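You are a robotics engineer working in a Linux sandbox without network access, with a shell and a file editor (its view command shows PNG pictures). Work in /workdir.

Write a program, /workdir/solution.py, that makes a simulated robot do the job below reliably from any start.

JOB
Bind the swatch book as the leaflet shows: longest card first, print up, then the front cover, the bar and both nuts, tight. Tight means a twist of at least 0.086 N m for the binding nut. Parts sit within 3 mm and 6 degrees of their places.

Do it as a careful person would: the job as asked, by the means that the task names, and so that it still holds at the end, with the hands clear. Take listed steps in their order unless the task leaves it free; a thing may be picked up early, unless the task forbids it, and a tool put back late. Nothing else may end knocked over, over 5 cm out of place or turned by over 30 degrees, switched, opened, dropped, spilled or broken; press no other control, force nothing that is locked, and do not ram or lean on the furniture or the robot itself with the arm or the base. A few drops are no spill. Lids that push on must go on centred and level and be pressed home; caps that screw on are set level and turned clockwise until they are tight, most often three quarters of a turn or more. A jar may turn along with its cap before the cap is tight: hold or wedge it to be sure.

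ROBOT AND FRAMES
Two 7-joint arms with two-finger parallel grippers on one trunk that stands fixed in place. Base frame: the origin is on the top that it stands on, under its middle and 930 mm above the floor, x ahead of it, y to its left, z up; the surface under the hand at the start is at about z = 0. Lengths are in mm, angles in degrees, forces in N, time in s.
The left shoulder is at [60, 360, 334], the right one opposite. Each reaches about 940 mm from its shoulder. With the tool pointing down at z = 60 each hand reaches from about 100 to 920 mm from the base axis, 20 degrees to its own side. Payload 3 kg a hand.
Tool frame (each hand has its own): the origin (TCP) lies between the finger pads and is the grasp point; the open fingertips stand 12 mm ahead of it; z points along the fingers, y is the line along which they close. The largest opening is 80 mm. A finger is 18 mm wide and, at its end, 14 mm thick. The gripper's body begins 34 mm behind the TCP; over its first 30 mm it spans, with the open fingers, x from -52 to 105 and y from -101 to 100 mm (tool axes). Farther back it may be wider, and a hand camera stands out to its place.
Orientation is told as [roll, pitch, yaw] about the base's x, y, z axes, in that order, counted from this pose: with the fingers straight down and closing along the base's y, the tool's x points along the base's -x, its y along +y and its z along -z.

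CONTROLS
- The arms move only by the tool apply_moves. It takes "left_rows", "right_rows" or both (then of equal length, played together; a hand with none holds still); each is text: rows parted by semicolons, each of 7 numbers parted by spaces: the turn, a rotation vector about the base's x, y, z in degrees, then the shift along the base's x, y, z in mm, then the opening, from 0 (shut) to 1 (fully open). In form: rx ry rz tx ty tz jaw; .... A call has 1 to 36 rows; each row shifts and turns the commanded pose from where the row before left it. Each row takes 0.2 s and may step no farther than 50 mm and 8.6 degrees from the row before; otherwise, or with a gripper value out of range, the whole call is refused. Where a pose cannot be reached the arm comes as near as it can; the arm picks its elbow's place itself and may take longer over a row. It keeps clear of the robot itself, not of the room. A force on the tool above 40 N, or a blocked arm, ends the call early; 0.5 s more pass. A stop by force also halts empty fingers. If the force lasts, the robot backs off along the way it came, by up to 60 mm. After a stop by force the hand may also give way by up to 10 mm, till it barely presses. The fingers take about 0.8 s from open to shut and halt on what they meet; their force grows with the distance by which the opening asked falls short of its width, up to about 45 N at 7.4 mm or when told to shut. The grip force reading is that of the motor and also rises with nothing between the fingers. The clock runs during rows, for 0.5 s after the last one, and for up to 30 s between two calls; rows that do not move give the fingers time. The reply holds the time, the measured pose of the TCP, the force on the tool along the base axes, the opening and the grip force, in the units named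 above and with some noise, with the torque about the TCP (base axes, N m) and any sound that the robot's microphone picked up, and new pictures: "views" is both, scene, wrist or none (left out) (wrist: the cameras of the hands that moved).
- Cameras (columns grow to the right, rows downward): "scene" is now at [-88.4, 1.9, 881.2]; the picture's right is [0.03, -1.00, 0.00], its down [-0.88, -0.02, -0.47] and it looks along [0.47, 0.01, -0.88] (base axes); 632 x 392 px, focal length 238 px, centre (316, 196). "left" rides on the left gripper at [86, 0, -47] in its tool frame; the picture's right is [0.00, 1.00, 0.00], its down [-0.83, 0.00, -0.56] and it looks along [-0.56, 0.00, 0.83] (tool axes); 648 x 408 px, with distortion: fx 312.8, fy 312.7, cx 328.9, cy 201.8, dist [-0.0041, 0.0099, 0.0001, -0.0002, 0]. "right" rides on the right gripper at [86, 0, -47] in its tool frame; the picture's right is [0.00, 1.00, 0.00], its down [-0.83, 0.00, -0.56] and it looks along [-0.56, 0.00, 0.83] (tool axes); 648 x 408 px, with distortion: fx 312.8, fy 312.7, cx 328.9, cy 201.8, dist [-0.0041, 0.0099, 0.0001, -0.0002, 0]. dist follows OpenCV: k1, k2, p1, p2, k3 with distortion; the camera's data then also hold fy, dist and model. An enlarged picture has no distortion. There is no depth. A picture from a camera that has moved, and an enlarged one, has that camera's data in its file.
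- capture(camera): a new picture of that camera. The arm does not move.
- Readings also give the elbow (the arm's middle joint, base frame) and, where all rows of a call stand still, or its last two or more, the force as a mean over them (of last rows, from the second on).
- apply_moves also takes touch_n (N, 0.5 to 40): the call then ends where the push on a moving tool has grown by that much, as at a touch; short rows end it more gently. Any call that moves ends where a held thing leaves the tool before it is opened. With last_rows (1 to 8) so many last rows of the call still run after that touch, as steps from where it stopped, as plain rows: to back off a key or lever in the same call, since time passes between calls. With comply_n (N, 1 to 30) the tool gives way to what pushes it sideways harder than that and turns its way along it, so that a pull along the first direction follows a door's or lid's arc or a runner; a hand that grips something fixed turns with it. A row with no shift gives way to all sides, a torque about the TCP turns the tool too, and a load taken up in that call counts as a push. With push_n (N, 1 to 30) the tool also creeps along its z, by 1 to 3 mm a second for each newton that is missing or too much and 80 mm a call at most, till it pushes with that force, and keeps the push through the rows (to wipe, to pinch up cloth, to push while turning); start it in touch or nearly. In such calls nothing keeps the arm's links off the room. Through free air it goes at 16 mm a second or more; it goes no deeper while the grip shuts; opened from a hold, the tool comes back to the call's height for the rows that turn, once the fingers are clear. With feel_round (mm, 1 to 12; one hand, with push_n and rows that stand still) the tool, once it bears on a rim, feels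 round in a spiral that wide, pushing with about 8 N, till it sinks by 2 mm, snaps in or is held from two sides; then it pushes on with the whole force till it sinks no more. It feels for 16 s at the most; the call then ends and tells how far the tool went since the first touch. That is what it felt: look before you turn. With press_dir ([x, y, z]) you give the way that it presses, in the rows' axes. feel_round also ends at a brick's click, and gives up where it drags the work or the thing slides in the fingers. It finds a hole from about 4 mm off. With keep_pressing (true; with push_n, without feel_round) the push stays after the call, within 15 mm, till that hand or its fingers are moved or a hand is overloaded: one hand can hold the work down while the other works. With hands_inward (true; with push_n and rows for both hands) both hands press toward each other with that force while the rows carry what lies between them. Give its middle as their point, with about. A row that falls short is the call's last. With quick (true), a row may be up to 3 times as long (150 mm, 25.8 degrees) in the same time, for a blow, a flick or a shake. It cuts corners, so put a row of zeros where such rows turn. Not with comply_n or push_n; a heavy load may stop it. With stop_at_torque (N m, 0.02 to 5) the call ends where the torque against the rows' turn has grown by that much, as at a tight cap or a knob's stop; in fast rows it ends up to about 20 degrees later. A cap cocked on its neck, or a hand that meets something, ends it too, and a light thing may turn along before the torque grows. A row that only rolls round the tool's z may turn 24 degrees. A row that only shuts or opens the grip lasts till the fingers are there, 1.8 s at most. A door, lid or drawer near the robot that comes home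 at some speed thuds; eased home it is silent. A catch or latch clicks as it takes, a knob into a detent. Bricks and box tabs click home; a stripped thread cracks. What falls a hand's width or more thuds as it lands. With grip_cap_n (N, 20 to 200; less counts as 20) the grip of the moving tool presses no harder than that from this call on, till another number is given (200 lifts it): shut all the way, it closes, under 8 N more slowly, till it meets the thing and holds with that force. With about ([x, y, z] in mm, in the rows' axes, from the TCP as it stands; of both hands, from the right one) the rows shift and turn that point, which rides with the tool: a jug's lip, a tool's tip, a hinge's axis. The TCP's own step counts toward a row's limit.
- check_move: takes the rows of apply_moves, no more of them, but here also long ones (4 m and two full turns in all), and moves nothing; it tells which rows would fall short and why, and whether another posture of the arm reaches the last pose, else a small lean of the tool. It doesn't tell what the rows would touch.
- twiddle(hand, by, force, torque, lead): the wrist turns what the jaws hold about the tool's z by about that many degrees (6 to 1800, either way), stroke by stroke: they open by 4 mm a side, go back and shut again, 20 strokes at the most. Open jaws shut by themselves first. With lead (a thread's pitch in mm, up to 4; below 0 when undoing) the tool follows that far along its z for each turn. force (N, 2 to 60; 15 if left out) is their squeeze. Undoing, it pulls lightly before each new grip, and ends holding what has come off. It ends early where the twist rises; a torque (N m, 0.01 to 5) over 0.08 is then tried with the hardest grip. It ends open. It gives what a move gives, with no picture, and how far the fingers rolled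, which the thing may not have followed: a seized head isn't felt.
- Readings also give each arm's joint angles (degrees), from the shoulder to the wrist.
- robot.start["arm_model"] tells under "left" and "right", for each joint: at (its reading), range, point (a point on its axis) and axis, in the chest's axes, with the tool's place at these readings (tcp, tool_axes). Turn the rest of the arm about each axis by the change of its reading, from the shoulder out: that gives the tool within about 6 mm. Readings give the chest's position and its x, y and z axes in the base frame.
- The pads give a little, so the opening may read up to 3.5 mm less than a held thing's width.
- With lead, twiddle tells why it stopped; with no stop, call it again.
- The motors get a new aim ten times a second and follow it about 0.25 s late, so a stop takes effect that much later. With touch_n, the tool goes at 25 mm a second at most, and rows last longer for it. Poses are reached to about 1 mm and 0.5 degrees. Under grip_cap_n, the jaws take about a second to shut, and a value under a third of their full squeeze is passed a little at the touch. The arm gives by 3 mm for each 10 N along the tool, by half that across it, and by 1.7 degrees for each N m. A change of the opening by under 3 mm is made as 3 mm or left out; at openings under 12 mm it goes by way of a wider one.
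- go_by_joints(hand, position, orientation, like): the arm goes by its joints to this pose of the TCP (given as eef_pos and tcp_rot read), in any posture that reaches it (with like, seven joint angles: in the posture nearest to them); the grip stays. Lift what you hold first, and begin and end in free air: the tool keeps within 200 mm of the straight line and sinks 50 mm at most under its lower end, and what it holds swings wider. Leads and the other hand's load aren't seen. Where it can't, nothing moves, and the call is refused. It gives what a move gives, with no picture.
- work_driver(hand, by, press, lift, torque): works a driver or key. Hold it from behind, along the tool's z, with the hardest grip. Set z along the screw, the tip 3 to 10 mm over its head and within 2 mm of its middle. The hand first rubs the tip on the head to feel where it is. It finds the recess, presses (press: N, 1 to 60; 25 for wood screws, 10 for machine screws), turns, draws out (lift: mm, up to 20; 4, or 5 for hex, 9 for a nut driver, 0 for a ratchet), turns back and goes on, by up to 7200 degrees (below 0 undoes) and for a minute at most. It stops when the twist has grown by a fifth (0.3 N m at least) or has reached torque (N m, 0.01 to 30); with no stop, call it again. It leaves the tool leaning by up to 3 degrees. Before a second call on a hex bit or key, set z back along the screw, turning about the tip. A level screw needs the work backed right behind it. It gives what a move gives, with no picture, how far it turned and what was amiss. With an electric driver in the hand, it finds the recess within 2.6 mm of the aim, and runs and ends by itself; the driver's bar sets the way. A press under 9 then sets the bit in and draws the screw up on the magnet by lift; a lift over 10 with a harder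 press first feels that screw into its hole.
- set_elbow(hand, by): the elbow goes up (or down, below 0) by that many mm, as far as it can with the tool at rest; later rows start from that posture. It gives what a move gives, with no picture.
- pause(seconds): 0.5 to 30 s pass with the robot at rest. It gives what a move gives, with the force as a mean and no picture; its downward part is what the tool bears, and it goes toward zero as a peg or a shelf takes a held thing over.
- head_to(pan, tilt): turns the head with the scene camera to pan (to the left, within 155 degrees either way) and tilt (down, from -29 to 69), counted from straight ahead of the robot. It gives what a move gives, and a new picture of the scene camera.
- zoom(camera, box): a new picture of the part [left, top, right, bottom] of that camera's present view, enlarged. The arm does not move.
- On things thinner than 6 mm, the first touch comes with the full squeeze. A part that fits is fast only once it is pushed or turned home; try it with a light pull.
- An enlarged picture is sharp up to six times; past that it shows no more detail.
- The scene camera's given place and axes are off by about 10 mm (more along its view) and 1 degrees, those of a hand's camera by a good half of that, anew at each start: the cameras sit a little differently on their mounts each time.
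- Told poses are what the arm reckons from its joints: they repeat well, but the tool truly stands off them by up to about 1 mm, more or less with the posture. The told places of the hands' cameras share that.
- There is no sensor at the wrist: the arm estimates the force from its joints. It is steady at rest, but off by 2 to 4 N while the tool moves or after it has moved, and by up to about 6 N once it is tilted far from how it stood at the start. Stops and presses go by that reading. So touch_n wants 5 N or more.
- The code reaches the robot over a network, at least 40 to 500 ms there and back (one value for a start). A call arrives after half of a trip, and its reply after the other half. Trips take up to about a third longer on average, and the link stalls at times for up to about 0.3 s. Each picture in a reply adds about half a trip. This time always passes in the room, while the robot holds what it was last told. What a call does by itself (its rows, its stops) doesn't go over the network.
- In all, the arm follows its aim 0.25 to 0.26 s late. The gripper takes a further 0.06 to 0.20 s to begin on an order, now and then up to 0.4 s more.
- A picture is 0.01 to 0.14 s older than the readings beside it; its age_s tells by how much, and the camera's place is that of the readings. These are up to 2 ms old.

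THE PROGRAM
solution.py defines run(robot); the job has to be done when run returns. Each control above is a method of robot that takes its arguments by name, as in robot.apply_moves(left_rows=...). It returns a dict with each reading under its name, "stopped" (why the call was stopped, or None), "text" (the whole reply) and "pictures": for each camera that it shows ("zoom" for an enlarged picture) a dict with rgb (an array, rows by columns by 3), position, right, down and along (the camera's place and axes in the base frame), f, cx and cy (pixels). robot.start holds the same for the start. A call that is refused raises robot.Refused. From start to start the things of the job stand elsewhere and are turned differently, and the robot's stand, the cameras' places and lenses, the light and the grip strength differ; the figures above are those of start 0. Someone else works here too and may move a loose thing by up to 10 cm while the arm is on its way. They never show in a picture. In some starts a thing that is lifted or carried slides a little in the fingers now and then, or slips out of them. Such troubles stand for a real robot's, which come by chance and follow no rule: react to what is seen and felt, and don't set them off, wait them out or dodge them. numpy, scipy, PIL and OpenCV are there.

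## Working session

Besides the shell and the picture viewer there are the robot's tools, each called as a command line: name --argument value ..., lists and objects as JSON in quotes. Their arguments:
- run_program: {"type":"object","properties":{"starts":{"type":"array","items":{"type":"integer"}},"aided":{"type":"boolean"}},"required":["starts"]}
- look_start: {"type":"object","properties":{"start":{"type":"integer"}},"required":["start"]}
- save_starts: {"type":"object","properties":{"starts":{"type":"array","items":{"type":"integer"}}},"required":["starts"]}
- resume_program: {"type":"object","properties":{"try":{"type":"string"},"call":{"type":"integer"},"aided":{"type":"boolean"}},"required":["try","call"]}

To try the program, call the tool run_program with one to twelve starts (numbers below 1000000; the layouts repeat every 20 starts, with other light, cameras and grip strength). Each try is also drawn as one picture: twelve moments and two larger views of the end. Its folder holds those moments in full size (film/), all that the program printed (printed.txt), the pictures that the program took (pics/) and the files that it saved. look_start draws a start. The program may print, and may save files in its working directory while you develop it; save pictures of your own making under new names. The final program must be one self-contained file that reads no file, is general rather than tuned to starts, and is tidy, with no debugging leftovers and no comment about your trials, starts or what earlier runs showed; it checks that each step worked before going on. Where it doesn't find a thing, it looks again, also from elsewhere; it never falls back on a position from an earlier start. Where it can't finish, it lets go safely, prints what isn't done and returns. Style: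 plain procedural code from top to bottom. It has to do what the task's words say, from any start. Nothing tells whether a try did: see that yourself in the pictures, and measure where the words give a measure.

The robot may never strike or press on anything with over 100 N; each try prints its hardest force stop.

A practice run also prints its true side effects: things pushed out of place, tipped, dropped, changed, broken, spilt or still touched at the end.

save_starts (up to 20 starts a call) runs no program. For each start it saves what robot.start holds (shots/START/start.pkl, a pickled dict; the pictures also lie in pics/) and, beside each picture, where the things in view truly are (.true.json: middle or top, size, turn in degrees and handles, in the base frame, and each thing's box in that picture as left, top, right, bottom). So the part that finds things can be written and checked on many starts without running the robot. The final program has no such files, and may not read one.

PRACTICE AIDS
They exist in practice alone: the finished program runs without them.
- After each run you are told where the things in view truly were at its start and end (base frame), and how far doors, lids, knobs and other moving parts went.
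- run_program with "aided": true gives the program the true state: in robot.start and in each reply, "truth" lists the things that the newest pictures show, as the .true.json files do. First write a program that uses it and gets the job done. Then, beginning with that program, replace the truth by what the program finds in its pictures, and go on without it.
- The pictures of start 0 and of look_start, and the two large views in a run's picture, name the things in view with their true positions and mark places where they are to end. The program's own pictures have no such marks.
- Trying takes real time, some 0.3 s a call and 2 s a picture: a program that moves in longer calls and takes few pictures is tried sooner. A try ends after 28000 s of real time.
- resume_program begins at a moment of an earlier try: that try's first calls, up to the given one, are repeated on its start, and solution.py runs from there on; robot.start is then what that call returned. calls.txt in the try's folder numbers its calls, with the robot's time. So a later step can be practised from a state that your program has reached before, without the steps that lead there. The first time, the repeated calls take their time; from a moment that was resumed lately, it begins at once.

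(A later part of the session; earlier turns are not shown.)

View /workdir/runs/034_start147/film.png

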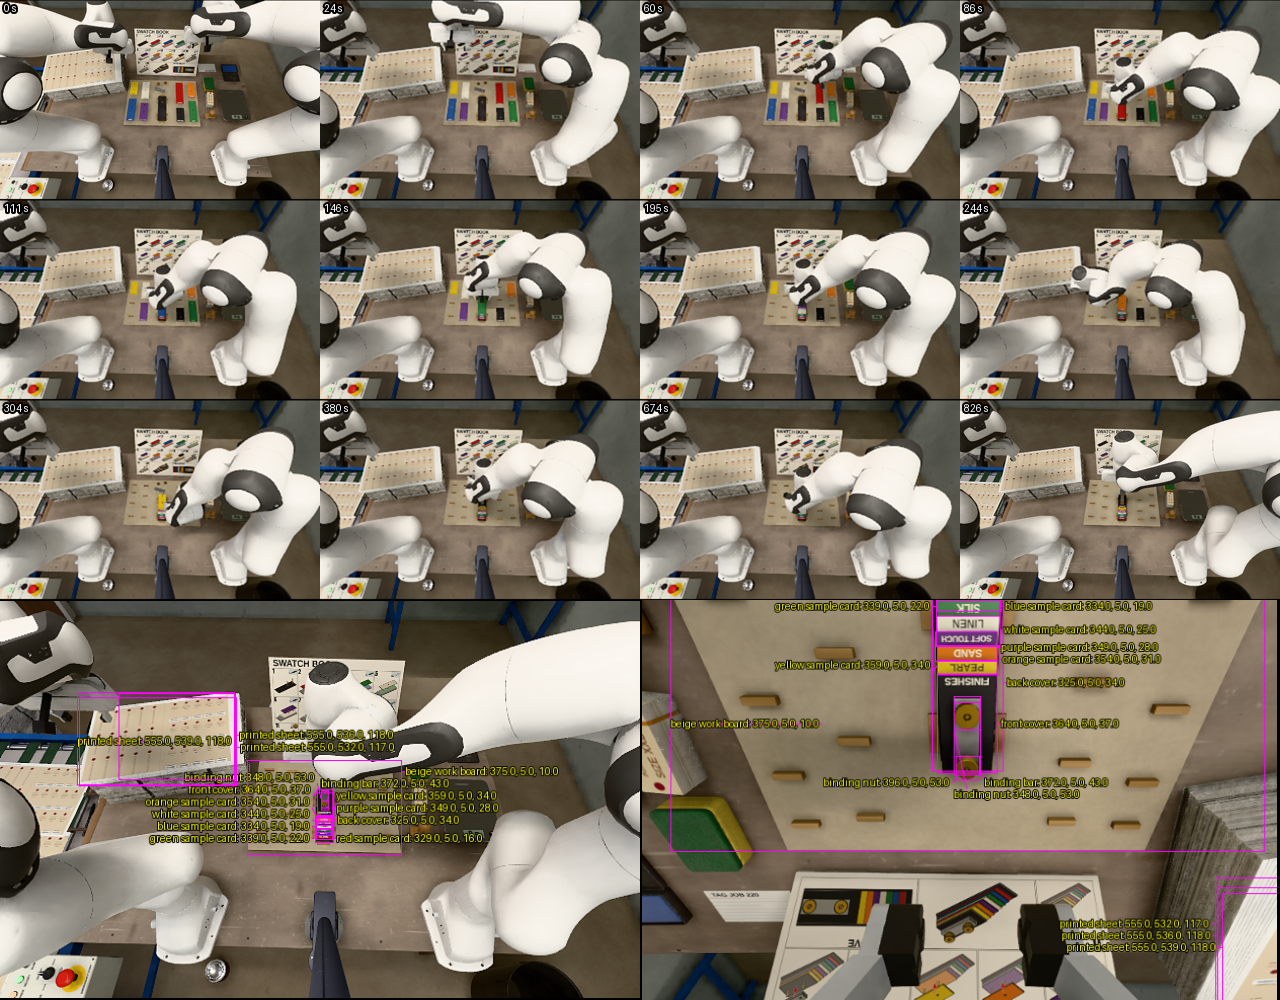

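```bash
cd /workdir; head -c 1500 runs/034_start147/calls.txt; echo; grep -n -i "stop\|force" runs/034_start147/calls.txt | head -30; for r in runs/034_*; do echo $r $(wc -l < $r/calls.txt) $(ls $r/pics | grep -c png); done; cat dev/pics.py
```

```text
1 2.3 s apply_moves
2 5.3 s apply_moves
3 6.3 s apply_moves
4 12.4 s apply_moves
5 14.2 s apply_moves
6 15.7 s apply_moves
7 16.7 s apply_moves
8 18.9 s apply_moves
9 19.9 s apply_moves
10 22.1 s apply_moves
11 23.9 s apply_moves
12 25.3 s apply_moves
13 26.4 s apply_moves
14 27.8 s apply_moves
15 28.8 s apply_moves
16 30.9 s apply_moves
17 31.9 s apply_moves
18 33.3 s apply_moves
19 34.3 s apply_moves
20 35.9 s apply_moves
21 36.9 s apply_moves
22 44.2 s apply_moves
23 45.2 s apply_moves
24 48.6 s apply_moves
25 49.6 s apply_moves
26 53.0 s apply_moves
27 54.0 s apply_moves
28 59.9 s apply_moves
29 60.9 s apply_moves
30 64.5 s apply_moves
31 65.6 s apply_moves
32 67.5 s apply_moves
33 70.2 s apply_moves
34 71.9 s apply_moves
35 72.9 s apply_moves
36 74.6 s apply_moves
37 75.7 s apply_moves
38 77.2 s apply_moves
39 79.0 s apply_moves
40 80.0 s apply_moves
41 81.5 s apply_moves
42 85.9 s apply_moves
43 86.9 s apply_moves
44 89.2 s apply_moves
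45 90.2 s apply_moves
46 93.8 s apply_moves
47 94.9 s apply_moves
48 96.9 s apply_moves
49 99.7 s apply_moves
50 101.6 s apply_moves
51 102.6 s apply_moves
52 104.2 s apply_moves
53 105.3 s apply_moves
54 106.9 s apply_moves
55 108.6 s apply_moves
56 109.6 s apply_moves
57 111.0 s apply_moves
58 115.3 s apply_moves
59 116.3 s apply_moves
60 121.1 s apply_moves
61 122.1 s apply_moves
62 128.4 s apply_moves
63 129.4 s apply_moves
64 131.5 s apply_moves
65 134.3 s apply_moves
66 136.3 s apply_moves
67 137.3 s apply_moves
68 139.1 s apply_mov
runs/034_start141 256 101
runs/034_start142 247 96
runs/034_start143 279 110
runs/034_start144 246 96
runs/034_start145 256 100
runs/034_start146 249 98
runs/034_start147 257 100
runs/034_start148 249 96
runs/034_start149 248 96
runs/034_start150 251 96
runs/034_start172 246 96
runs/034_start175 257 100
"""contact sheet and tool poses from the pictures of a plain (unlogged) try"""
import sys,json,glob; sys.path.insert(0,'/workdir/dev')
from rp import *
run,a,b=sys.argv[1],int(sys.argv[2]),int(sys.argv[3])
fs=sorted(glob.glob(f'/workdir/runs/{run}/pics/*_right.png'))
def cam(f):
    j=json.load(open(f[:-4]+'.json')); c=pose(j['position']); c[:3,:3]=np.column_stack([j['right'],j['down'],j['along']]); return c,j
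M=pose((86,0,-47)); M[:3,:3]=np.column_stack([(0,1,0),(-.83,0,-.56),(-.56,0,.83)])
ims=[]
for k,f in enumerate(fs[a:b],a):
    c,j=cam(f); t=c@inv(M); e=Rotation.from_matrix((t@pose(turn=(0,180,0)))[:3,:3]).as_euler('xyz',degrees=True)
    print(k,f.split('/')[-1][:3],t[:3,3].round(0),e.round(0))
    im=cv2.resize(cv2.imread(f),None,fx=.6,fy=.6,interpolation=cv2.INTER_AREA); cv2.putText(im,str(k),(3,18),0,.6,(0,255,255),2); ims.append(im)
sheet(ims,4)
```

```bash
cd /workdir; sed -n 1,420p solution.py
```

```text
"""Binds the swatch book with the right hand and its camera.

The hand surveys the board, calibrates its camera on the parts that lie there, threads the
cards, the front cover and the bar onto the two posts, and screws both nuts tight. Each part is
measured where it lies, in the fingers and on the posts; one that slips or was moved is sought
anew, and a card that can be reached only by its tail is first moved to free strips.
Poses are 4 x 4 matrices in the base frame; lengths are in mm and angles in degrees.
A part's frame lies on its top face, midway between its holes, with x toward its bound end.
"""
from types import SimpleNamespace

import cv2
import numpy as np
from numpy.linalg import inv, norm
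from scipy.spatial.transform import Rotation

# The kit.
CARD_LENGTHS = {"red": 160, "blue": 150, "green": 140, "white": 130, "purple": 120,
                "orange": 110, "yellow": 100}
HEAD = 38.0            # from the middle of the holes to a card's bound end
POST_X = 24.0          # from that middle to either hole or post
POST_HEIGHT = 43.0     # over the back cover
BOARD_TOP = 11.0
BOARD_REACH = (165, 230)  # from the board's middle to just past its edges
RISER = 8.0            # each card waits on two wooden strips of this height
NEST = 10.0            # the width of the blocks around the back cover
NUT_TRAVEL = 6.0       # from where a nut meets the thread down to its seat
LEAD = 0.8
TORQUE = 0.16          # N m; well over the 0.086 that counts as tight

# Colours against the board's: lightness, red-green and blue-yellow of the logarithms.
BOARD_COLOUR = (5.06, 0.08, -0.20)
COLOURS = {"board": (0, 0, 0), "shadow": (-0.8, -0.01, -0.02), "table": (-0.2, 0.02, 0.05),
           "wood": (-0.35, 0.16, -0.38), "brass": (-0.73, 0.16, -1.05),
           "steel": (-0.26, -0.07, 0.16), "black": (-0.95, -0.07, 0.2),
           "red": (-0.97, 1.33, -0.76), "blue": (-0.44, -0.63, 0.93),
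           "green": (-0.71, -0.84, 0.04), "white": (0.37, -0.05, 0.1),
           "purple": (-0.34, 0.32, 0.56), "orange": (-0.51, 0.45, -1.14),
           "yellow": (-0.19, 0.06, -1.24)}
SHADED_BLACK = (-1.4, 0.03, 0.05)
BRASSY = ("brass", "wood", "orange", "yellow")  # any of these may pass for brass in the shade

# How far a part may be from where it is expected: x, y, z, roll, pitch, yaw.
LEVEL = (6, 6, 0.3, 0.1, 0.1, 5)
LOOSE = (8, 8, 8, 6, 6, 6)
CLOSE = (2, 2, 2, 3, 3, 2)
ON_POST = (0.2, 0.2, 5, 0.1, 0.1, 0.1)

# The robot.
SHOULDER = (60, -360)
LEFT_PARK = (400, 560, 360)
FULL_OPENING = 80.0
LOOKOUT_HEIGHT = 360.0
HOVER = 64.0           # the hand looks at a part from this far over its grasp
TOUCH = 8.0            # N; ends a move near the work

world = SimpleNamespace()


# ---------------------------------------------------------------- geometry

def pose(shift=(0, 0, 0), turn=(0, 0, 0)):
    frame = np.eye(4)
    frame[:3, :3] = cv2.Rodrigues(np.radians(np.array(turn, float)))[0]
    frame[:3, 3] = shift
    return frame


def carry(frame, points):
    return np.asarray(points, float) @ frame[:3, :3].T + frame[:3, 3]


def raised(frame, height):
    return pose((0, 0, height)) @ frame


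def turn_of(frame):
    return Rotation.from_matrix(frame[:3, :3]).as_rotvec(degrees=True)


def yaw_of(frame):
    return np.degrees(np.arctan2(frame[1, 0], frame[0, 0]))


def level_at(frame, height):
    return pose((*frame[:2, 3], height), (0, 0, yaw_of(frame)))


def tilt_of(frame):
    return np.degrees(np.arccos(min(1.0, abs(frame[2, 2]))))


def is_near(one, other, shift, turn):
    step = inv(one) @ other
    return norm(step[:3, 3]) < shift and norm(turn_of(step)) < turn


def grid(xs, ys, z=0.0):
    x, y = np.meshgrid(xs, ys)
    return np.dstack([x, y, np.full(x.shape, z)])


def solve(misfits, start, spread, scale, rounds=4):
    """Robust Gauss-Newton; the unknowns are expected to be within `spread` of zero."""
    x = np.array(start, float)
    prior = np.diag(1 / np.square(np.array(spread, float)))
    for _ in range(rounds):
        r = misfits(x)
        slope = np.column_stack([misfits(x + 0.01 * e) - r for e in np.eye(len(x))]) / 0.01
        weighted = slope.T / (scale ** 2 + r ** 2)
        x -= np.linalg.solve(weighted @ slope + prior, weighted @ r + prior @ x)
    return x


# ---------------------------------------------------------------- models of the parts

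# An edge point is a row: its place, the normal of the wall that meets it, the number of its group,
# and the range of cosines between that normal and the line of sight in which it stands out.
AWAY, TOWARD, ALWAYS = (0.02, 1), (-0.72, -0.02), (-1, 1)


def ring(x, z, radius, count):
    angle = np.linspace(0, 2 * np.pi, count, endpoint=False)
    return np.column_stack([x + radius * np.cos(angle), radius * np.sin(angle), np.full(count, z)])


def rim(x, z, radius, outward, group, facing, count):
    return np.column_stack([ring(x, z, radius, count), ring(0, 0, outward, count),
                            np.tile((group, *facing), (count, 1))])


def new_part(**shape):
    """`home` is where a card lay first; `misses` are vain searches and `failures` vain grasps."""
    return SimpleNamespace(**shape, pose=None, home=None, misses=[], failures=[], done=False)


def plate(name, kind, colour, length, width, thick, rest):
    """A flat part; its edges come in three groups: sides, ends and holes."""
    head = length / 2 if kind == "bar" else HEAD
    tail = head - length
    edges = [(x, s * width / 2, 0, 0, s, 0, 0, *AWAY)
             for x in np.arange(tail + 2, head, 3) for s in (-1, 1)]
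    edges += [(x, y, 0, s, 0, 0, 1, *AWAY) for x, s in ((tail, -1), (head, 1))
              for y in np.arange(2 - width / 2, width / 2 - 1, 2)]
    if kind != "back":
        bore, facing = (3.12, ALWAYS) if kind == "bar" else (3, AWAY)
        edges = np.vstack([edges] + [rim(x, 0, bore, -1, 2, facing, 24) for x in (POST_X, -POST_X)])
    face = grid(np.linspace(tail, head, length // 3), np.linspace(-width, width, width // 3) / 2)
    return new_part(name=name, kind=kind, colour=colour, head=head, tail=tail, width=width,
                    thick=thick, rest=rest, edges=np.array(edges, float), face=face.reshape(-1, 3))


def nut(name):
    """A knurled nut; its edges are the two rims of its head and that of its bore."""
    face = np.vstack([ring(0, 0, radius, 16) for radius in (5, 7.5, 10)])
    edges = np.vstack([rim(0, -0.35, 10, 1, 0, AWAY, 48), rim(0, -8.2, 10.15, 1, 1, TOWARD, 48),
                       rim(0, -0.2, 3.1, -1, 2, AWAY, 24)])
    return new_part(name=name, kind="nut", colour="brass", head=10, tail=-10, width=20,
                    thick=12, rest=12, edges=edges, face=face)


def make_kit():
    """The back cover, and the loose parts in the leaflet's order, each with its seat."""
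    back = plate("back cover", "back", "black", 170, 54, 4, 4)
    back.posts = np.vstack([ring(x, z, 2.5, 6) for x in (POST_X, -POST_X)
                            for z in np.linspace(0, POST_HEIGHT, 10)])
    colours = sorted(CARD_LENGTHS, key=CARD_LENGTHS.get, reverse=True)
    parts = [plate(c + " card", "card", c, CARD_LENGTHS[c], 48, 3, RISER + 3) for c in colours]
    parts.append(plate("front cover", "card", "black", 90, 48, 3, RISER + 3))
    parts.append(plate("bar", "bar", "steel", 72, 22, 8, 8))
    height = 0
    for part in parts:
        height += part.thick
        part.seat = pose((0, 0, height))
    for name, x in (("outer nut", POST_X), ("inner nut", -POST_X)):
        parts.append(nut(name))
        parts[-1].seat = pose((x, 0, height + 12))
    return back, parts


def middle_of(part):
    return pose(((part.head + part.tail) / 2, 0, 0))


def covers(part, points, margin):
    """Which points, given in the part's frame, lie over its outline grown by a margin."""
    x, y = points[..., 0], points[..., 1]
    if part.kind == "nut":
        return np.hypot(x, y) < part.head + margin
    return (x > part.tail - margin) & (x < part.head + margin) & (abs(y) < part.width / 2 + margin)


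def end_for_end(part, frame):
    return frame @ pose((part.head + part.tail, 0, 0), (0, 0, 180))


def beyond_board(points):
    """How far each point lies beyond the board's edges; below 0 on the board."""
    return (abs(points[..., :2] - world.zone[:2, 3]) - BOARD_REACH).max(axis=-1)


# ---------------------------------------------------------------- pictures

def project(view, points, mount=None):
    camera = view.tool @ (world.mount if mount is None else mount)
    local = (points - camera[:3, 3]) @ camera[:3, :3]
    flat = local[..., :2] / np.maximum(local[..., 2:], 5)
    r2 = np.minimum(flat[..., :1] ** 2 + flat[..., 1:] ** 2, 3)
    return flat * (1 + view.dist[0] * r2 + view.dist[1] * r2 ** 2) * view.focal + view.centre


def sample(image, pixels):
    mode = cv2.INTER_NEAREST if image.dtype == np.uint8 else cv2.INTER_LINEAR
    return cv2.remap(image, pixels.astype(np.float32), None, mode)


def tool_of(reply):
    frame = pose(reply["right_eef_pos"])
    frame[:3, :3] = Rotation.from_euler("xyz", reply["right_tcp_rot"], degrees=True).as_matrix()
    return frame @ pose(turn=(0, 180, 0))


def told_mount(reply):
    """The camera's pose on the tool as the robot tells it."""
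    picture = reply["pictures"]["right"]
    camera = pose(picture["position"])
    axes = np.column_stack([picture["right"], picture["down"], picture["along"]])
    camera[:3, :3] = Rotation.from_matrix(axes).as_matrix()
    return inv(tool_of(reply)) @ camera


def make_view(reply):
    picture = reply["pictures"]["right"]
    rgb = np.asarray(picture["rgb"], np.float32)
    view = SimpleNamespace(
        tool=tool_of(reply), focal=np.array([picture["f"], picture.get("fy", picture["f"])]),
        centre=np.array([picture["cx"], picture["cy"]]), dist=picture.get("dist", (0, 0)),
        log=np.log(cv2.GaussianBlur(rgb, (0, 0), 0.8) + 25),
        linear=cv2.GaussianBlur((rgb / 255) ** 2.2, (0, 0), 0.7),
        clear=np.zeros(rgb.shape[:2], np.uint8))
    view.clear[2:-2, 2:-2] = 1
    inner = reply["right_grip_width"] / 2
    for side in (-1, 1):
        corners = [(x, side * (inner + y), z) for x in (-12, 12)
                   for y, z in ((0, 14), (18, 14), (0, -14), (20, -40), (55, -40))]
        outline = project(view, carry(view.tool, corners)).round().astype(np.int32)
        cv2.fillConvexPoly(view.clear, cv2.convexHull(outline), 0)
    view.tones = view.log @ np.float32([[1 / 3, 1, -0.5], [1 / 3, -1, -0.5], [1 / 3, 0, 1]])
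    view.tones -= board_tone(view)
    view.labels = name_colours(view.tones)
    return view


def in_sight(view, image, points):
    """What the image holds at those of a grid of points that the fingers do not hide."""
    pixels = project(view, points)
    return sample(image, pixels)[sample(view.clear, pixels) > 0]


def board_tone(view):
    """The board's tone. Its tint is learnt from high up; lower down a card may fill the view."""
    spots = carry(world.zone, grid(np.arange(-150, 151, 4), np.arange(-200, 201, 4)))
    found = in_sight(view, view.tones, spots)
    if view.tool[2, 3] > LOOKOUT_HEIGHT - 10:
        world.board = np.array(BOARD_COLOUR)
        for tolerance in (0.16, 0.1, 0.07):
            near = found[norm((found - world.board) * (0.2, 1, 1), axis=1) < tolerance]
            if len(near) > 50:
                world.board = np.median(near, axis=0)
    near = found[norm(found[:, 1:] - world.board[1:], axis=1) < 0.05]
    return np.r_[np.median(near[:, 0]), world.board[1:]] if len(near) > 50 else world.board


def name_colours(tones):
    """For each pixel the number of the nearest of COLOURS; glare may make a card paler."""
    shades = list(enumerate(np.array(list(COLOURS.values()), float)))
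    shades += [(number, 0.55 * tone + (0.1, 0, 0)) for number, tone in shades
               if list(COLOURS)[number] in CARD_LENGTHS and norm(tone[1:]) > 0.5]
    shades.append((list(COLOURS).index("black"), SHADED_BLACK))
    weight = np.float32([0.35, 1, 1])
    centres = np.float32([tone for _, tone in shades]) * weight
    nearest = ((tones * weight) @ centres.T - (centres ** 2).sum(axis=1) / 2).argmax(axis=2)
    return np.uint8([number for number, _ in shades])[nearest]


def has_hue(view, part, frame):
    """Whether the part's face, where the pose puts it, has the part's hue in any light."""
    tones = in_sight(view, view.tones, carry(frame, part.face[None]))
    if len(tones) == 0:
        return False
    tint, own = complex(*np.median(tones, axis=0)[1:]), complex(*COLOURS[part.colour][1:])
    if abs(own) < 0.4:
        return abs(tint) < 0.4
    return abs(tint) > 0.3 and abs(np.angle(tint / own, deg=True)) < 12


def colour_signs(view, part, points, colours):
    """For a grid of points: 1 where it shows one of the colours, 0 where it is hidden, else -1."""
    pixels = project(view, points)
    seen = sample(view.clear, pixels) > 0
    match = seen & np.isin(sample(view.labels, pixels), [list(COLOURS).index(c) for c in colours])
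    if part.kind == "nut":
        bore = int(7.5 / norm(points[0, 1] - points[0, 0]) + 0.01) | 1
        match = cv2.morphologyEx(np.uint8(match), cv2.MORPH_CLOSE, np.ones((bore, bore)))
    rays = points - (view.tool @ world.mount)[:3, 3]
    for other in [world.back] + world.parts:
        if other is not part and other.colour == part.colour and other.pose is not None:
            there = points + rays * (other.pose[2, 3] - points[..., 2:]) / rays[..., 2:]
            if other.pose[2, 3] > points[..., 2].mean() - 9 and part is not world.back:
                seen &= ~covers(other, carry(inv(other.pose), there), 3)
    return np.float32(seen) * np.where(match, np.float32(1), np.float32(-1))


def search(view, part, around, reach, turns):
    """The pose, in the plane of `around`, at which the part's outline best fits its colour."""
    step = 3.0 if reach > 100 else 1.5
    own = int((np.hypot(part.head - part.tail, part.width) / 2 + 9) / step)
    ticks = step * np.arange(-own - int(reach / step), own + int(reach / step) + 1)
    centre = around @ middle_of(part)
    points = carry(centre, grid(ticks, ticks, -part.thick / 3))
    same = colour_signs(view, part, points, [part.colour])
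    alike = colour_signs(view, part, points, BRASSY) if part.kind == "nut" else same
    doubt = np.clip(beyond_board(points) / 150, 0, 0.4)
    doubt += sum(0.6 * (norm(points[..., :2] - miss[:2, 3], axis=2) < 40) for miss in part.misses)
    patch = grid(step * np.arange(-own, own + 1), step * np.arange(-own, own + 1))
    best, found = 0.35, None
    for turn in [0] if part.kind == "nut" else turns:
        local = carry(middle_of(part) @ pose(turn=(0, 0, -turn)), patch)
        inside = np.float32(covers(part, local, -1))
        halo = np.float32(covers(part, local, 8) & ~covers(part, local, 2))
        score = cv2.filter2D(same, -1, inside / inside.sum()) - doubt
        score -= 0.6 * cv2.filter2D(alike, -1, halo / halo.sum())
        _, top, _, (column, row) = cv2.minMaxLoc(score[own:-own, own:-own])
        if top > best:
            shift = (ticks[own + column], ticks[own + row], 0)
            best, found = top, centre @ pose(shift, (0, 0, turn)) @ inv(middle_of(part))
    return found


def trace_edges(view, part, frame, reach):
    """Finds the part's silhouette within `reach` pixels of where the pose puts it."""
    points, normals = part.edges[:, :3], part.edges[:, 3:6]
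    groups, least, most = part.edges[:, 6:].T
    rays = points - (inv(frame) @ view.tool @ world.mount)[:3, 3]
    away = (rays * normals).sum(axis=1) / norm(rays, axis=1)
    keep = (least < away) & (away < most)
    points, normals, groups = points[keep], normals[keep], groups[keep]
    at = project(view, carry(frame, points))
    along = project(view, carry(frame, points + 0.1 * np.cross((0, 0, 1), normals))) - at
    along /= norm(along, axis=1, keepdims=True) + 1e-9
    across = along[:, ::-1] * (1, -1)
    outward = project(view, carry(frame, points + 0.1 * normals)) - at
    across *= np.sign((across * outward).sum(axis=1, keepdims=True))
    steps = np.arange(-reach - 2.5, reach + 2.6, 0.5)
    line = at[:, None] + steps[:, None] * across[:, None]
    seen = sample(view.clear, line[:, 4:-4]).all(axis=1)
    log, linear = (sum(sample(image, line + k * along[:, None]) for k in (-1, 0, 1)) / 3
                   for image in (view.log, view.linear))
    contrast = norm(log[:, 6:-4] - log[:, 4:-6], axis=2)
    unlike = norm(log[:, 1:-9] - log[:, :3].mean(axis=1, keepdims=True), axis=2)
    coarse = (contrast * np.exp(-(unlike / 0.3) ** 2)).argmax(axis=1)
    rows = np.arange(len(points))
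    window = coarse[:, None] + np.arange(1, 10)
    slope = norm(linear[rows[:, None], window + 1] - linear[rows[:, None], window - 1], axis=2)
    peak = slope[:, 1:-1].argmax(axis=1) + 1
    left, top, right = (slope[rows, peak + k] for k in (-1, 0, 1))
    fine = np.clip((left - right) / np.minimum(left - 2 * top + right, -1e-9) / 2, -1, 1)
    offset = steps[window[rows, peak]] + fine / 2
    good = seen & (contrast[rows, coarse] > 0.04)
    return SimpleNamespace(view=view, points=points[good], groups=groups[good],
                           pixels=(at + offset[:, None] * across)[good], across=across[good],
                           sought=groups[seen])


def misfit(trace, frame, mount=None):
    offset = project(trace.view, carry(frame, trace.points), mount) - trace.pixels
    return (offset * trace.across).sum(axis=1)


def fit(view, part, guess, spread):
    """The part's pose from its edges, and the share of them that bear it out.

    That is 0 unless two groups of edges agree; where little else is in sight, the holes suffice.
    """
    x = np.zeros(6)
    spread = (*spread[:5], 0.01) if part.kind == "nut" else spread
    for reach in (8, 4, 3):
        trace = trace_edges(view, part, guess @ pose(x[:3], x[3:]), reach)
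        x = solve(lambda x: misfit(trace, guess @ pose(x[:3], x[3:])), x, spread, reach / 5)
    frame = guess @ pose(x[:3], x[3:])
    hits = trace.groups[abs(misfit(trace, frame)) < 0.9]
    shares = [(hits == group).sum() / max(11, (trace.sought == group).sum()) for group in range(3)]
    only_holes = (trace.sought == 2).sum() > max(36, 3 * (trace.sought != 2).sum())
    agreed = shares[2] > 0.7 if only_holes else sorted(shares)[1] >= 0.45
    if not agreed or any(abs(x) > 2 * np.array(spread) + 1) or not has_hue(view, part, frame):
        return frame, 0
    return frame, len(hits) / (len(trace.sought) + 10)


def best_fit(view, part, guesses, spreads):
    """The best of the fits from these guesses, or None; early and level ones are favoured."""
    best, found = 0, None
    for spread in spreads:
        for guess in guesses:
            if guess is not None:
                frame, support = fit(view, part, guess, spread)
                support *= 0.88 if spread == LOOSE else 1
                if support > 1.04 * best:
                    best, found = support, frame
    return found


def print_evidence(view, card, frame):
    """How strongly the picture shows holes and print where this pose puts them."""
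    face = in_sight(view, view.log, carry(frame, card.face[None]))
    if len(face) == 0:
        return 0
    evidence = 0
    for spots in grid((-POST_X, POST_X), [0]), grid(card.tail + np.r_[4:10], np.r_[-12:-4, 5:13]):
        pixels = project(view, carry(frame, spots))
```

```bash
cd /workdir; sed -n 420,800p solution.py
```

```text
        pixels = project(view, carry(frame, spots))
        evidence += np.mean(norm(sample(view.log, pixels) - np.median(face, axis=0), axis=2)
                            * sample(view.clear, pixels))
    return evidence


def right_way_round(views, part, frame):
    """A card's pose or its end-for-end twin, whichever the pictures bear out."""
    if frame is None or part.kind != "card":
        return frame
    return max(frame, end_for_end(part, frame),
               key=lambda way: sum(print_evidence(view, part, way) for view in views))


def lacks_holes(view, part, frame):
    """Whether a card shows no holes where this pose puts them in plain sight."""
    trace = trace_edges(view, part, frame, 3)
    hits = trace.groups[abs(misfit(trace, frame)) < 0.9]
    return part.kind == "card" and (trace.sought == 2).sum() > 15 and (hits == 2).sum() < 4


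def shows_posts(views, frame):
    """Whether the pictures show brass where this pose of the back cover puts the posts' feet."""
    feet = carry(frame, np.vstack([grid((-POST_X, POST_X), [0], z) for z in (3, 6, 9, 12)]))
    tones = np.vstack([in_sight(view, view.tones, feet) for view in views])
    return (tones[:, 2] < -0.25).sum() > 0.65 * max(8, len(tones))


def detect(view, part):
    """Looks for the part anywhere on and around the board."""
    around = raised(world.zone, part.rest) @ inv(middle_of(part))
    rough = search(view, part, around, 330, range(-180, 0, 6))
    if rough is None:
        return None
    return right_way_round([view], part, search(view, part, rough, 4, np.arange(-3, 3.1, 1.5)))


def track(view, part, guess, spreads=(LEVEL, LOOSE), reach=16):
    """The part's pose if it is within `reach` of the guess."""
    return best_fit(view, part, [guess, search(view, part, guess, reach, range(-6, 7, 3))], spreads)


def hunt(view, part):
    """The part's pose anywhere in the view, at any height, flat or leaning; or else a rough one."""
    rough = detect(view, part)
    if rough is None:
        return None
    eye = (view.tool @ world.mount)[:3, 3]
    ray = (rough @ middle_of(part))[:3, 3] - eye
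    guesses = []
    for floor in (BOARD_TOP, BOARD_TOP + part.rest - part.thick, 30, 45, 0):
        level = pose(eye + ray * (floor + part.thick - eye[2]) / ray[2], (0, 0, yaw_of(rough)))
        for tilt in ((0, 0, 0), (0, 15, 0), (0, -15, 0), (20, 0, 0), (-20, 0, 0)):
            guess = level @ pose(turn=tilt) @ inv(middle_of(part))
            guesses.append(search(view, part, guess, 16, range(-8, 9, 4)))
    frame = best_fit(view, part, guesses, [LEVEL, LOOSE])
    return rough if frame is None else right_way_round([view], part, frame)


def calibrate(views):
    """Fits the camera's mount and the places of the flat parts to all the views at once."""
    plates = [p for p in [world.back] + world.parts if p.kind != "nut" and p.pose is not None]
    start = world.mount

    def unpack(x):
        moves = zip(plates, x[6:].reshape(-1, 3))
        return (start @ pose(x[:3], x[3:6]),
                [part.pose @ pose((m[0], m[1], 0), (0, 0, m[2])) for part, m in moves])

    def misfits(x):
        mount, frames = unpack(x)
        return np.concatenate([misfit(trace, frames[k], mount) for k, trace in traces])

    traces = []
    for view in views:
        for k, part in enumerate(plates):
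            rough = search(view, part, part.pose, 30, range(-6, 7, 3))
            frame = best_fit(view, part, [rough], [(6, 6, 10, 1, 1, 3)])
            if frame is not None:
                traces.append((k, trace_edges(view, part, frame, 2)))
    if len({id(trace.view) for _, trace in traces}) < len(views):
        return False
    spread = (10, 10, 10, 1, 1, 1) + (20, 20, 5) * len(plates)
    x = solve(misfits, np.zeros(len(spread)), spread, 20, 2)
    x = solve(misfits, x, spread, 2, 3)
    world.mount, frames = unpack(x)
    traces = [(k, trace_edges(view, part, frames[k], 3))
              for view in views for k, part in enumerate(plates)]
    traces = [(k, trace) for k, trace in traces if len(trace.points) > 10]
    x = solve(misfits, x, spread, 0.5, 3)
    if np.median(abs(misfits(x))) > 0.7:
        world.mount = start
        return False
    world.mount, frames = unpack(x)
    for part, frame in zip(plates, frames):
        part.pose = frame
    return True


def tall_things(views):
    """Points on whatever stands high around the board, by sweeping a plane through the views."""
    def local_mean(image):
        return cv2.blur(image, (7, 7))

    def texture(view, points):
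        pixels = project(view, points)
        grey = sample(view.grey, pixels)
        grey -= local_mean(grey)
        seen = local_mean(np.float32(sample(view.clear, pixels))) > 0.99
        return grey, local_mean(grey ** 2), seen

    for view in views:
        view.grey = view.log.mean(axis=2)
    camera = views[0].tool @ world.mount
    eye = camera[:3, 3]
    rays = grid(np.arange(-1.05, 1.05, 0.0064), np.arange(-0.65, 0.66, 0.0064), 1)
    rays = rays @ camera[:3, :3].T
    rays /= -rays[..., 2:]
    own, own_power, own_seen = texture(views[0], eye + 100 * rays)
    drops = 1 / np.linspace(1 / (eye[2] + 8), 1 / (eye[2] - 210), 60)
    scores = []
    for drop in drops:
        agreements = []
        for view in views[1:]:
            grey, power, seen = texture(view, eye + drop * rays)
            agreements.append(seen * local_mean(own * grey) / np.sqrt(own_power * power + 1e-8))
        scores.append(np.min(agreements, axis=0))
    level = np.argmax(scores, axis=0).astype(np.uint8)
    sure = own_seen & (np.max(scores, axis=0) > 0.8) & (own_power > 0.02 ** 2)
    sure &= cv2.absdiff(level, cv2.medianBlur(level, 5)) <= 1
    sure &= (drops[level] < eye[2] - 35) & (level < len(drops) - 1)
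    sure = cv2.morphologyEx(np.uint8(sure), cv2.MORPH_OPEN, np.ones((3, 3), np.uint8)) > 0
    points = (eye + drops[level][..., None] * rays)[sure]
    points = points[beyond_board(points) > 0]
    columns = np.vstack([points - (0, 0, depth) for depth in range(0, 200, 12)])
    return (5, 5, 12) * np.unique(np.round(columns[columns[:, 2] > 15] / (5, 5, 12)), axis=0)


# ---------------------------------------------------------------- the hand's shape and paths

def hand_at(point, yaw=0, lean=0):
    """The tool pointing down; a lean lifts its camera."""
    return pose(point, (0, 0, yaw)) @ pose(turn=(0, 180 + lean, 0))


def bearing(frame):
    """The direction from the shoulder to the tool, which is the middle of the wrist's range."""
    return np.degrees(np.arctan2(frame[1, 3] - SHOULDER[1], frame[0, 3] - SHOULDER[0]))


def wrist_turn(frame):
    return (np.degrees(np.arctan2(-frame[0, 1], frame[1, 1])) - bearing(frame) + 180) % 360 - 180


def wrist_reach(frame):
    """How far the wrist is from the shoulder's axis; too near it, the arm folds onto itself."""
    return norm(carry(frame, (0, 0, -207))[:2] - SHOULDER)


def path(start, end):
    """Poses from one to the other, a row apart, turning the way that the wrist allows."""
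    swing = wrist_turn(end) + bearing(end) - wrist_turn(start) - bearing(start)
    tilt = turn_of(pose(turn=(0, 0, -swing)) @ end @ inv(start))
    shift = (end - start)[:3, 3]
    count = int(max(norm(shift) / 40, np.hypot(swing, norm(tilt)) / 8)) + 1
    return [pose(start[:3, 3] + t * shift, (0, 0, t * swing)) @ pose(turn=t * tilt)
            @ pose(turn=turn_of(start)) for t in np.linspace(0, 1, count + 1)]


def hand_boxes(opening):
    """One finger, its link, the body and the camera, in the tool's frame."""
    inner = opening / 2
    return [((-9, inner, -12), (9, inner + 14, 12)), ((-12, inner, -34), (12, inner + 26, -12)),
            ((-28, -101, -150), (28, 101, -34)), ((-52, -25, -150), (105, 25, -34))]


def distance(boxes, frame, points):
    """From the boxes and their mirror images in y to the nearest point; below 0 if it is inside."""
    local = carry(inv(frame), points)
    local[:, 1] = abs(local[:, 1])
    beyond = np.array([np.maximum(low - local, local - high) for low, high in boxes])
    return (norm(np.maximum(beyond, 0), axis=2) + np.minimum(beyond.max(axis=2), 0)).min(initial=99)


def fingertip_height(frame, opening):
    outer = opening / 2 + 14
    return carry(frame, grid((-9, 9), (-outer, outer), 12))[..., 2].min()


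def is_clear(frame, part=None, held=None):
    """Whether the hand, and the part if one is held, keep off the tall things."""
    room = distance(hand_boxes(FULL_OPENING), frame, world.tall)
    if held is not None:
        outline = ((part.tail, 0, -part.thick), (part.head, part.width / 2, 0))
        room = min(room, distance([outline], frame @ held, world.tall))
    return room > 12


# ---------------------------------------------------------------- commands

def tool():
    return tool_of(world.reply)


def rows_of(frames, opening):
    steps = [(*turn_of(after @ inv(before)), *(after - before)[:3, 3], opening / FULL_OPENING)
             for before, after in zip(frames, frames[1:])]
    return [" ".join(f"{number:.3f}" for number in step) for step in steps]


def play(robot, frames, **options):
    """Leads the right hand through the poses; False if it was stopped."""
    rows = rows_of(frames, world.opening)
    for first in range(0, len(rows), 36):
        world.reply = robot.apply_moves(right_rows=";".join(rows[first:first + 36]), **options)
        if world.reply["stopped"]:
            return False
    return True


def look(robot):
    play(robot, [tool()] * 2, views="wrist")
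    return make_view(world.reply)


def set_opening(robot, opening, **options):
    world.opening = opening
    play(robot, [tool()] * 2, **options)


def creep(robot, target, **options):
    """Goes slowly to a pose near the work; False if held up twice, as one stop may be noise."""
    for _ in range(2):
        play(robot, path(tool(), target), touch_n=TOUCH, **options)
        if is_near(tool(), target, 2, 180):
            return True
        if "left the tool" in (world.reply["stopped"] or ""):
            break
    return False


def travel(robot, target, part=None, held=None):
    """Goes up, across and down to a pose in free air, no higher than the tall things demand."""
    start = tool()
    for height in max(start[2, 3], target[2, 3]) + np.arange(0, 200, 15):
        corners = [raised(start, height - start[2, 3]), raised(target, height - target[2, 3])]
        if all(is_clear(frame, part, held) for frame in path(*corners)[1:-1]):
            break
    corners = [corner for corner, end in zip(corners, (start, target)) if height > end[2, 3] + 3]
    legs = zip([start] + corners, corners + [target])
    return play(robot, [frame for leg in legs for frame in path(*leg)])


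def unwind_wrist(robot):
    """Leads the empty hand back to its first posture if the wrist has flipped over.

    A flipped wrist can rise only while the fingers swing outward.
    """
    if abs(world.reply["right_joint angles"][4]) < 130:
        return
    x, y = tool()[:2, 3]
    play(robot, path(tool(), pose((x, y, 220), (0, -28, 0)) @ pose(turn=turn_of(tool()))))
    world.reply = robot.go_by_joints(hand="right", position=[x, y, LOOKOUT_HEIGHT],
                                     orientation=[0, 0, 0], like=robot.start["right_joint angles"])


# ---------------------------------------------------------------- taking stock

def look_from(robot, station):
    travel(robot, station)
    return look(robot)


def lookout_at(x, y):
    return hand_at((x, y, LOOKOUT_HEIGHT), 0, 15)


def lookouts():
    """High places from which the camera sees the board and what lies around it."""
    x, y = world.zone[:2, 3]
    return [lookout_at(x + dx, y + dy) for dx, dy in ((-50, 0), (0, -130), (0, 130), (80, 0))]


def park_left_hand(robot):
    start = pose(robot.start["left_eef_pos"])
    shift = LEFT_PARK - start[:3, 3]
    frames = [pose(t * shift) for t in np.linspace(0, 1, int(norm(shift) / 45) + 2)]
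    world.reply = robot.apply_moves(left_rows=";".join(rows_of(frames, FULL_OPENING)))
    return not world.reply["stopped"]


def survey(robot):
    """Finds the kit, calibrates the camera on it and maps the tall things around it."""
    for lookout in lookouts():
        view = look_from(robot, lookout)
        for part in [world.back] + world.parts:
            part.pose = detect(view, part)
        cards = [part for part in world.parts if part.kind == "card" and part.pose is not None]
        if world.back.pose is None or len(cards) < 5:
            continue
        middles = [(card.pose @ middle_of(card))[:2, 3] for card in cards]
        world.zone = pose((*np.mean(middles, axis=0), BOARD_TOP))
        x, y = (world.back.pose @ middle_of(world.back))[:2, 3]
        triples = [[look_from(robot, lookout_at(x + ahead + dx, y + left + dy))
                    for dx, dy in ((0, 0), (-60, -35), (-60, 35))]
                   for ahead, left in ((150, -130), (150, 130), (55, 0))]
        views = [look_from(robot, hand_at((x + 55, y, 110), yaw)) for yaw in (180, 90, 0)]
        if not calibrate(triples[-1] + views):
            continue
        world.tall = np.unique(np.vstack([tall_things(triple) for triple in triples]), axis=0)
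        for card in cards:
            card.pose = right_way_round(triples[-1], card, card.pose)
            card.home = card.pose @ middle_of(card)
        for way in world.back.pose, end_for_end(world.back, world.back.pose):
            frame = track(views[-1], world.back, way, [LEVEL])
            if frame is not None and shows_posts(views, frame):
                world.back.pose = level_at(frame, way[2, 3])
                return True
    return False


# ---------------------------------------------------------------- taking a part

def seat_of(part):
    return world.back.pose @ part.seat


def length_of(part):
    return part.head - part.tail


def span_of(part):
    """The width between the fingers: the bar is held by its ends, the others across."""
    return length_of(part) if part.kind == "bar" else part.width


def opening_for(part):
    return min(FULL_OPENING, span_of(part) + 12)


def is_held(part):
    return -4 < world.reply["right_grip_width"] - span_of(part) < 2


def grips(part):
    """The ways to hold the part, the best first, as poses of the tool in the part's frame."""
    if part.kind == "nut":
        return [hand_at((0, 0, 2.5), yaw) for yaw in (0, -30, 30, -60, 60, 90, 120, 150)]
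    if part.kind == "bar":
        return [hand_at((0, 0, 5.5), yaw, lean) for yaw in (90, -90) for lean in (0, 10, 20)]
    places = [10, 0, *np.arange(part.tail + 8, part.head - 7, 3)]
    return [hand_at((x, 0, 4), yaw, lean) for x in places for yaw in (0, 180) for lean in (0, 20)]


def is_steady(grip):
    """Only a square grip between the holes is good enough for threading."""
    return abs(grip[0, 3]) < 12 and abs(grip[2, 1]) < 0.1


def unrolling(part, frame):
    """Turns the grips of a card that leans sideways level, and lowers them to its low edge."""
    if part.kind != "card":
        return pose()
    level = frame @ pose(turn=(-np.degrees(np.arctan2(frame[2, 1], frame[2, 2])), 0, 0))
    return inv(frame) @ raised(level, -abs(frame[2, 1]) * part.width / 2)


def release_pose(part, grip):
    """Where the part is let go: as low on the posts as the fingers and the thread allow."""
    seat = seat_of(part)
    if part.kind == "nut":
        return raised(seat, NUT_TRAVEL - 1)
    stack_top = seat[2, 3] - part.thick
    return raised(seat, max(0, stack_top + 1 - fingertip_height(seat @ grip, span_of(part))))


def rest_for(part):
    """Where the part can be laid down; for a card, free strips with room for the best grip."""
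    rests = [card.home @ inv(middle_of(part)) for card in world.parts
             if part.kind == "card" and card.home is not None and (card.done or card is part)
             and length_of(card) < 1.4 * length_of(part)]
```

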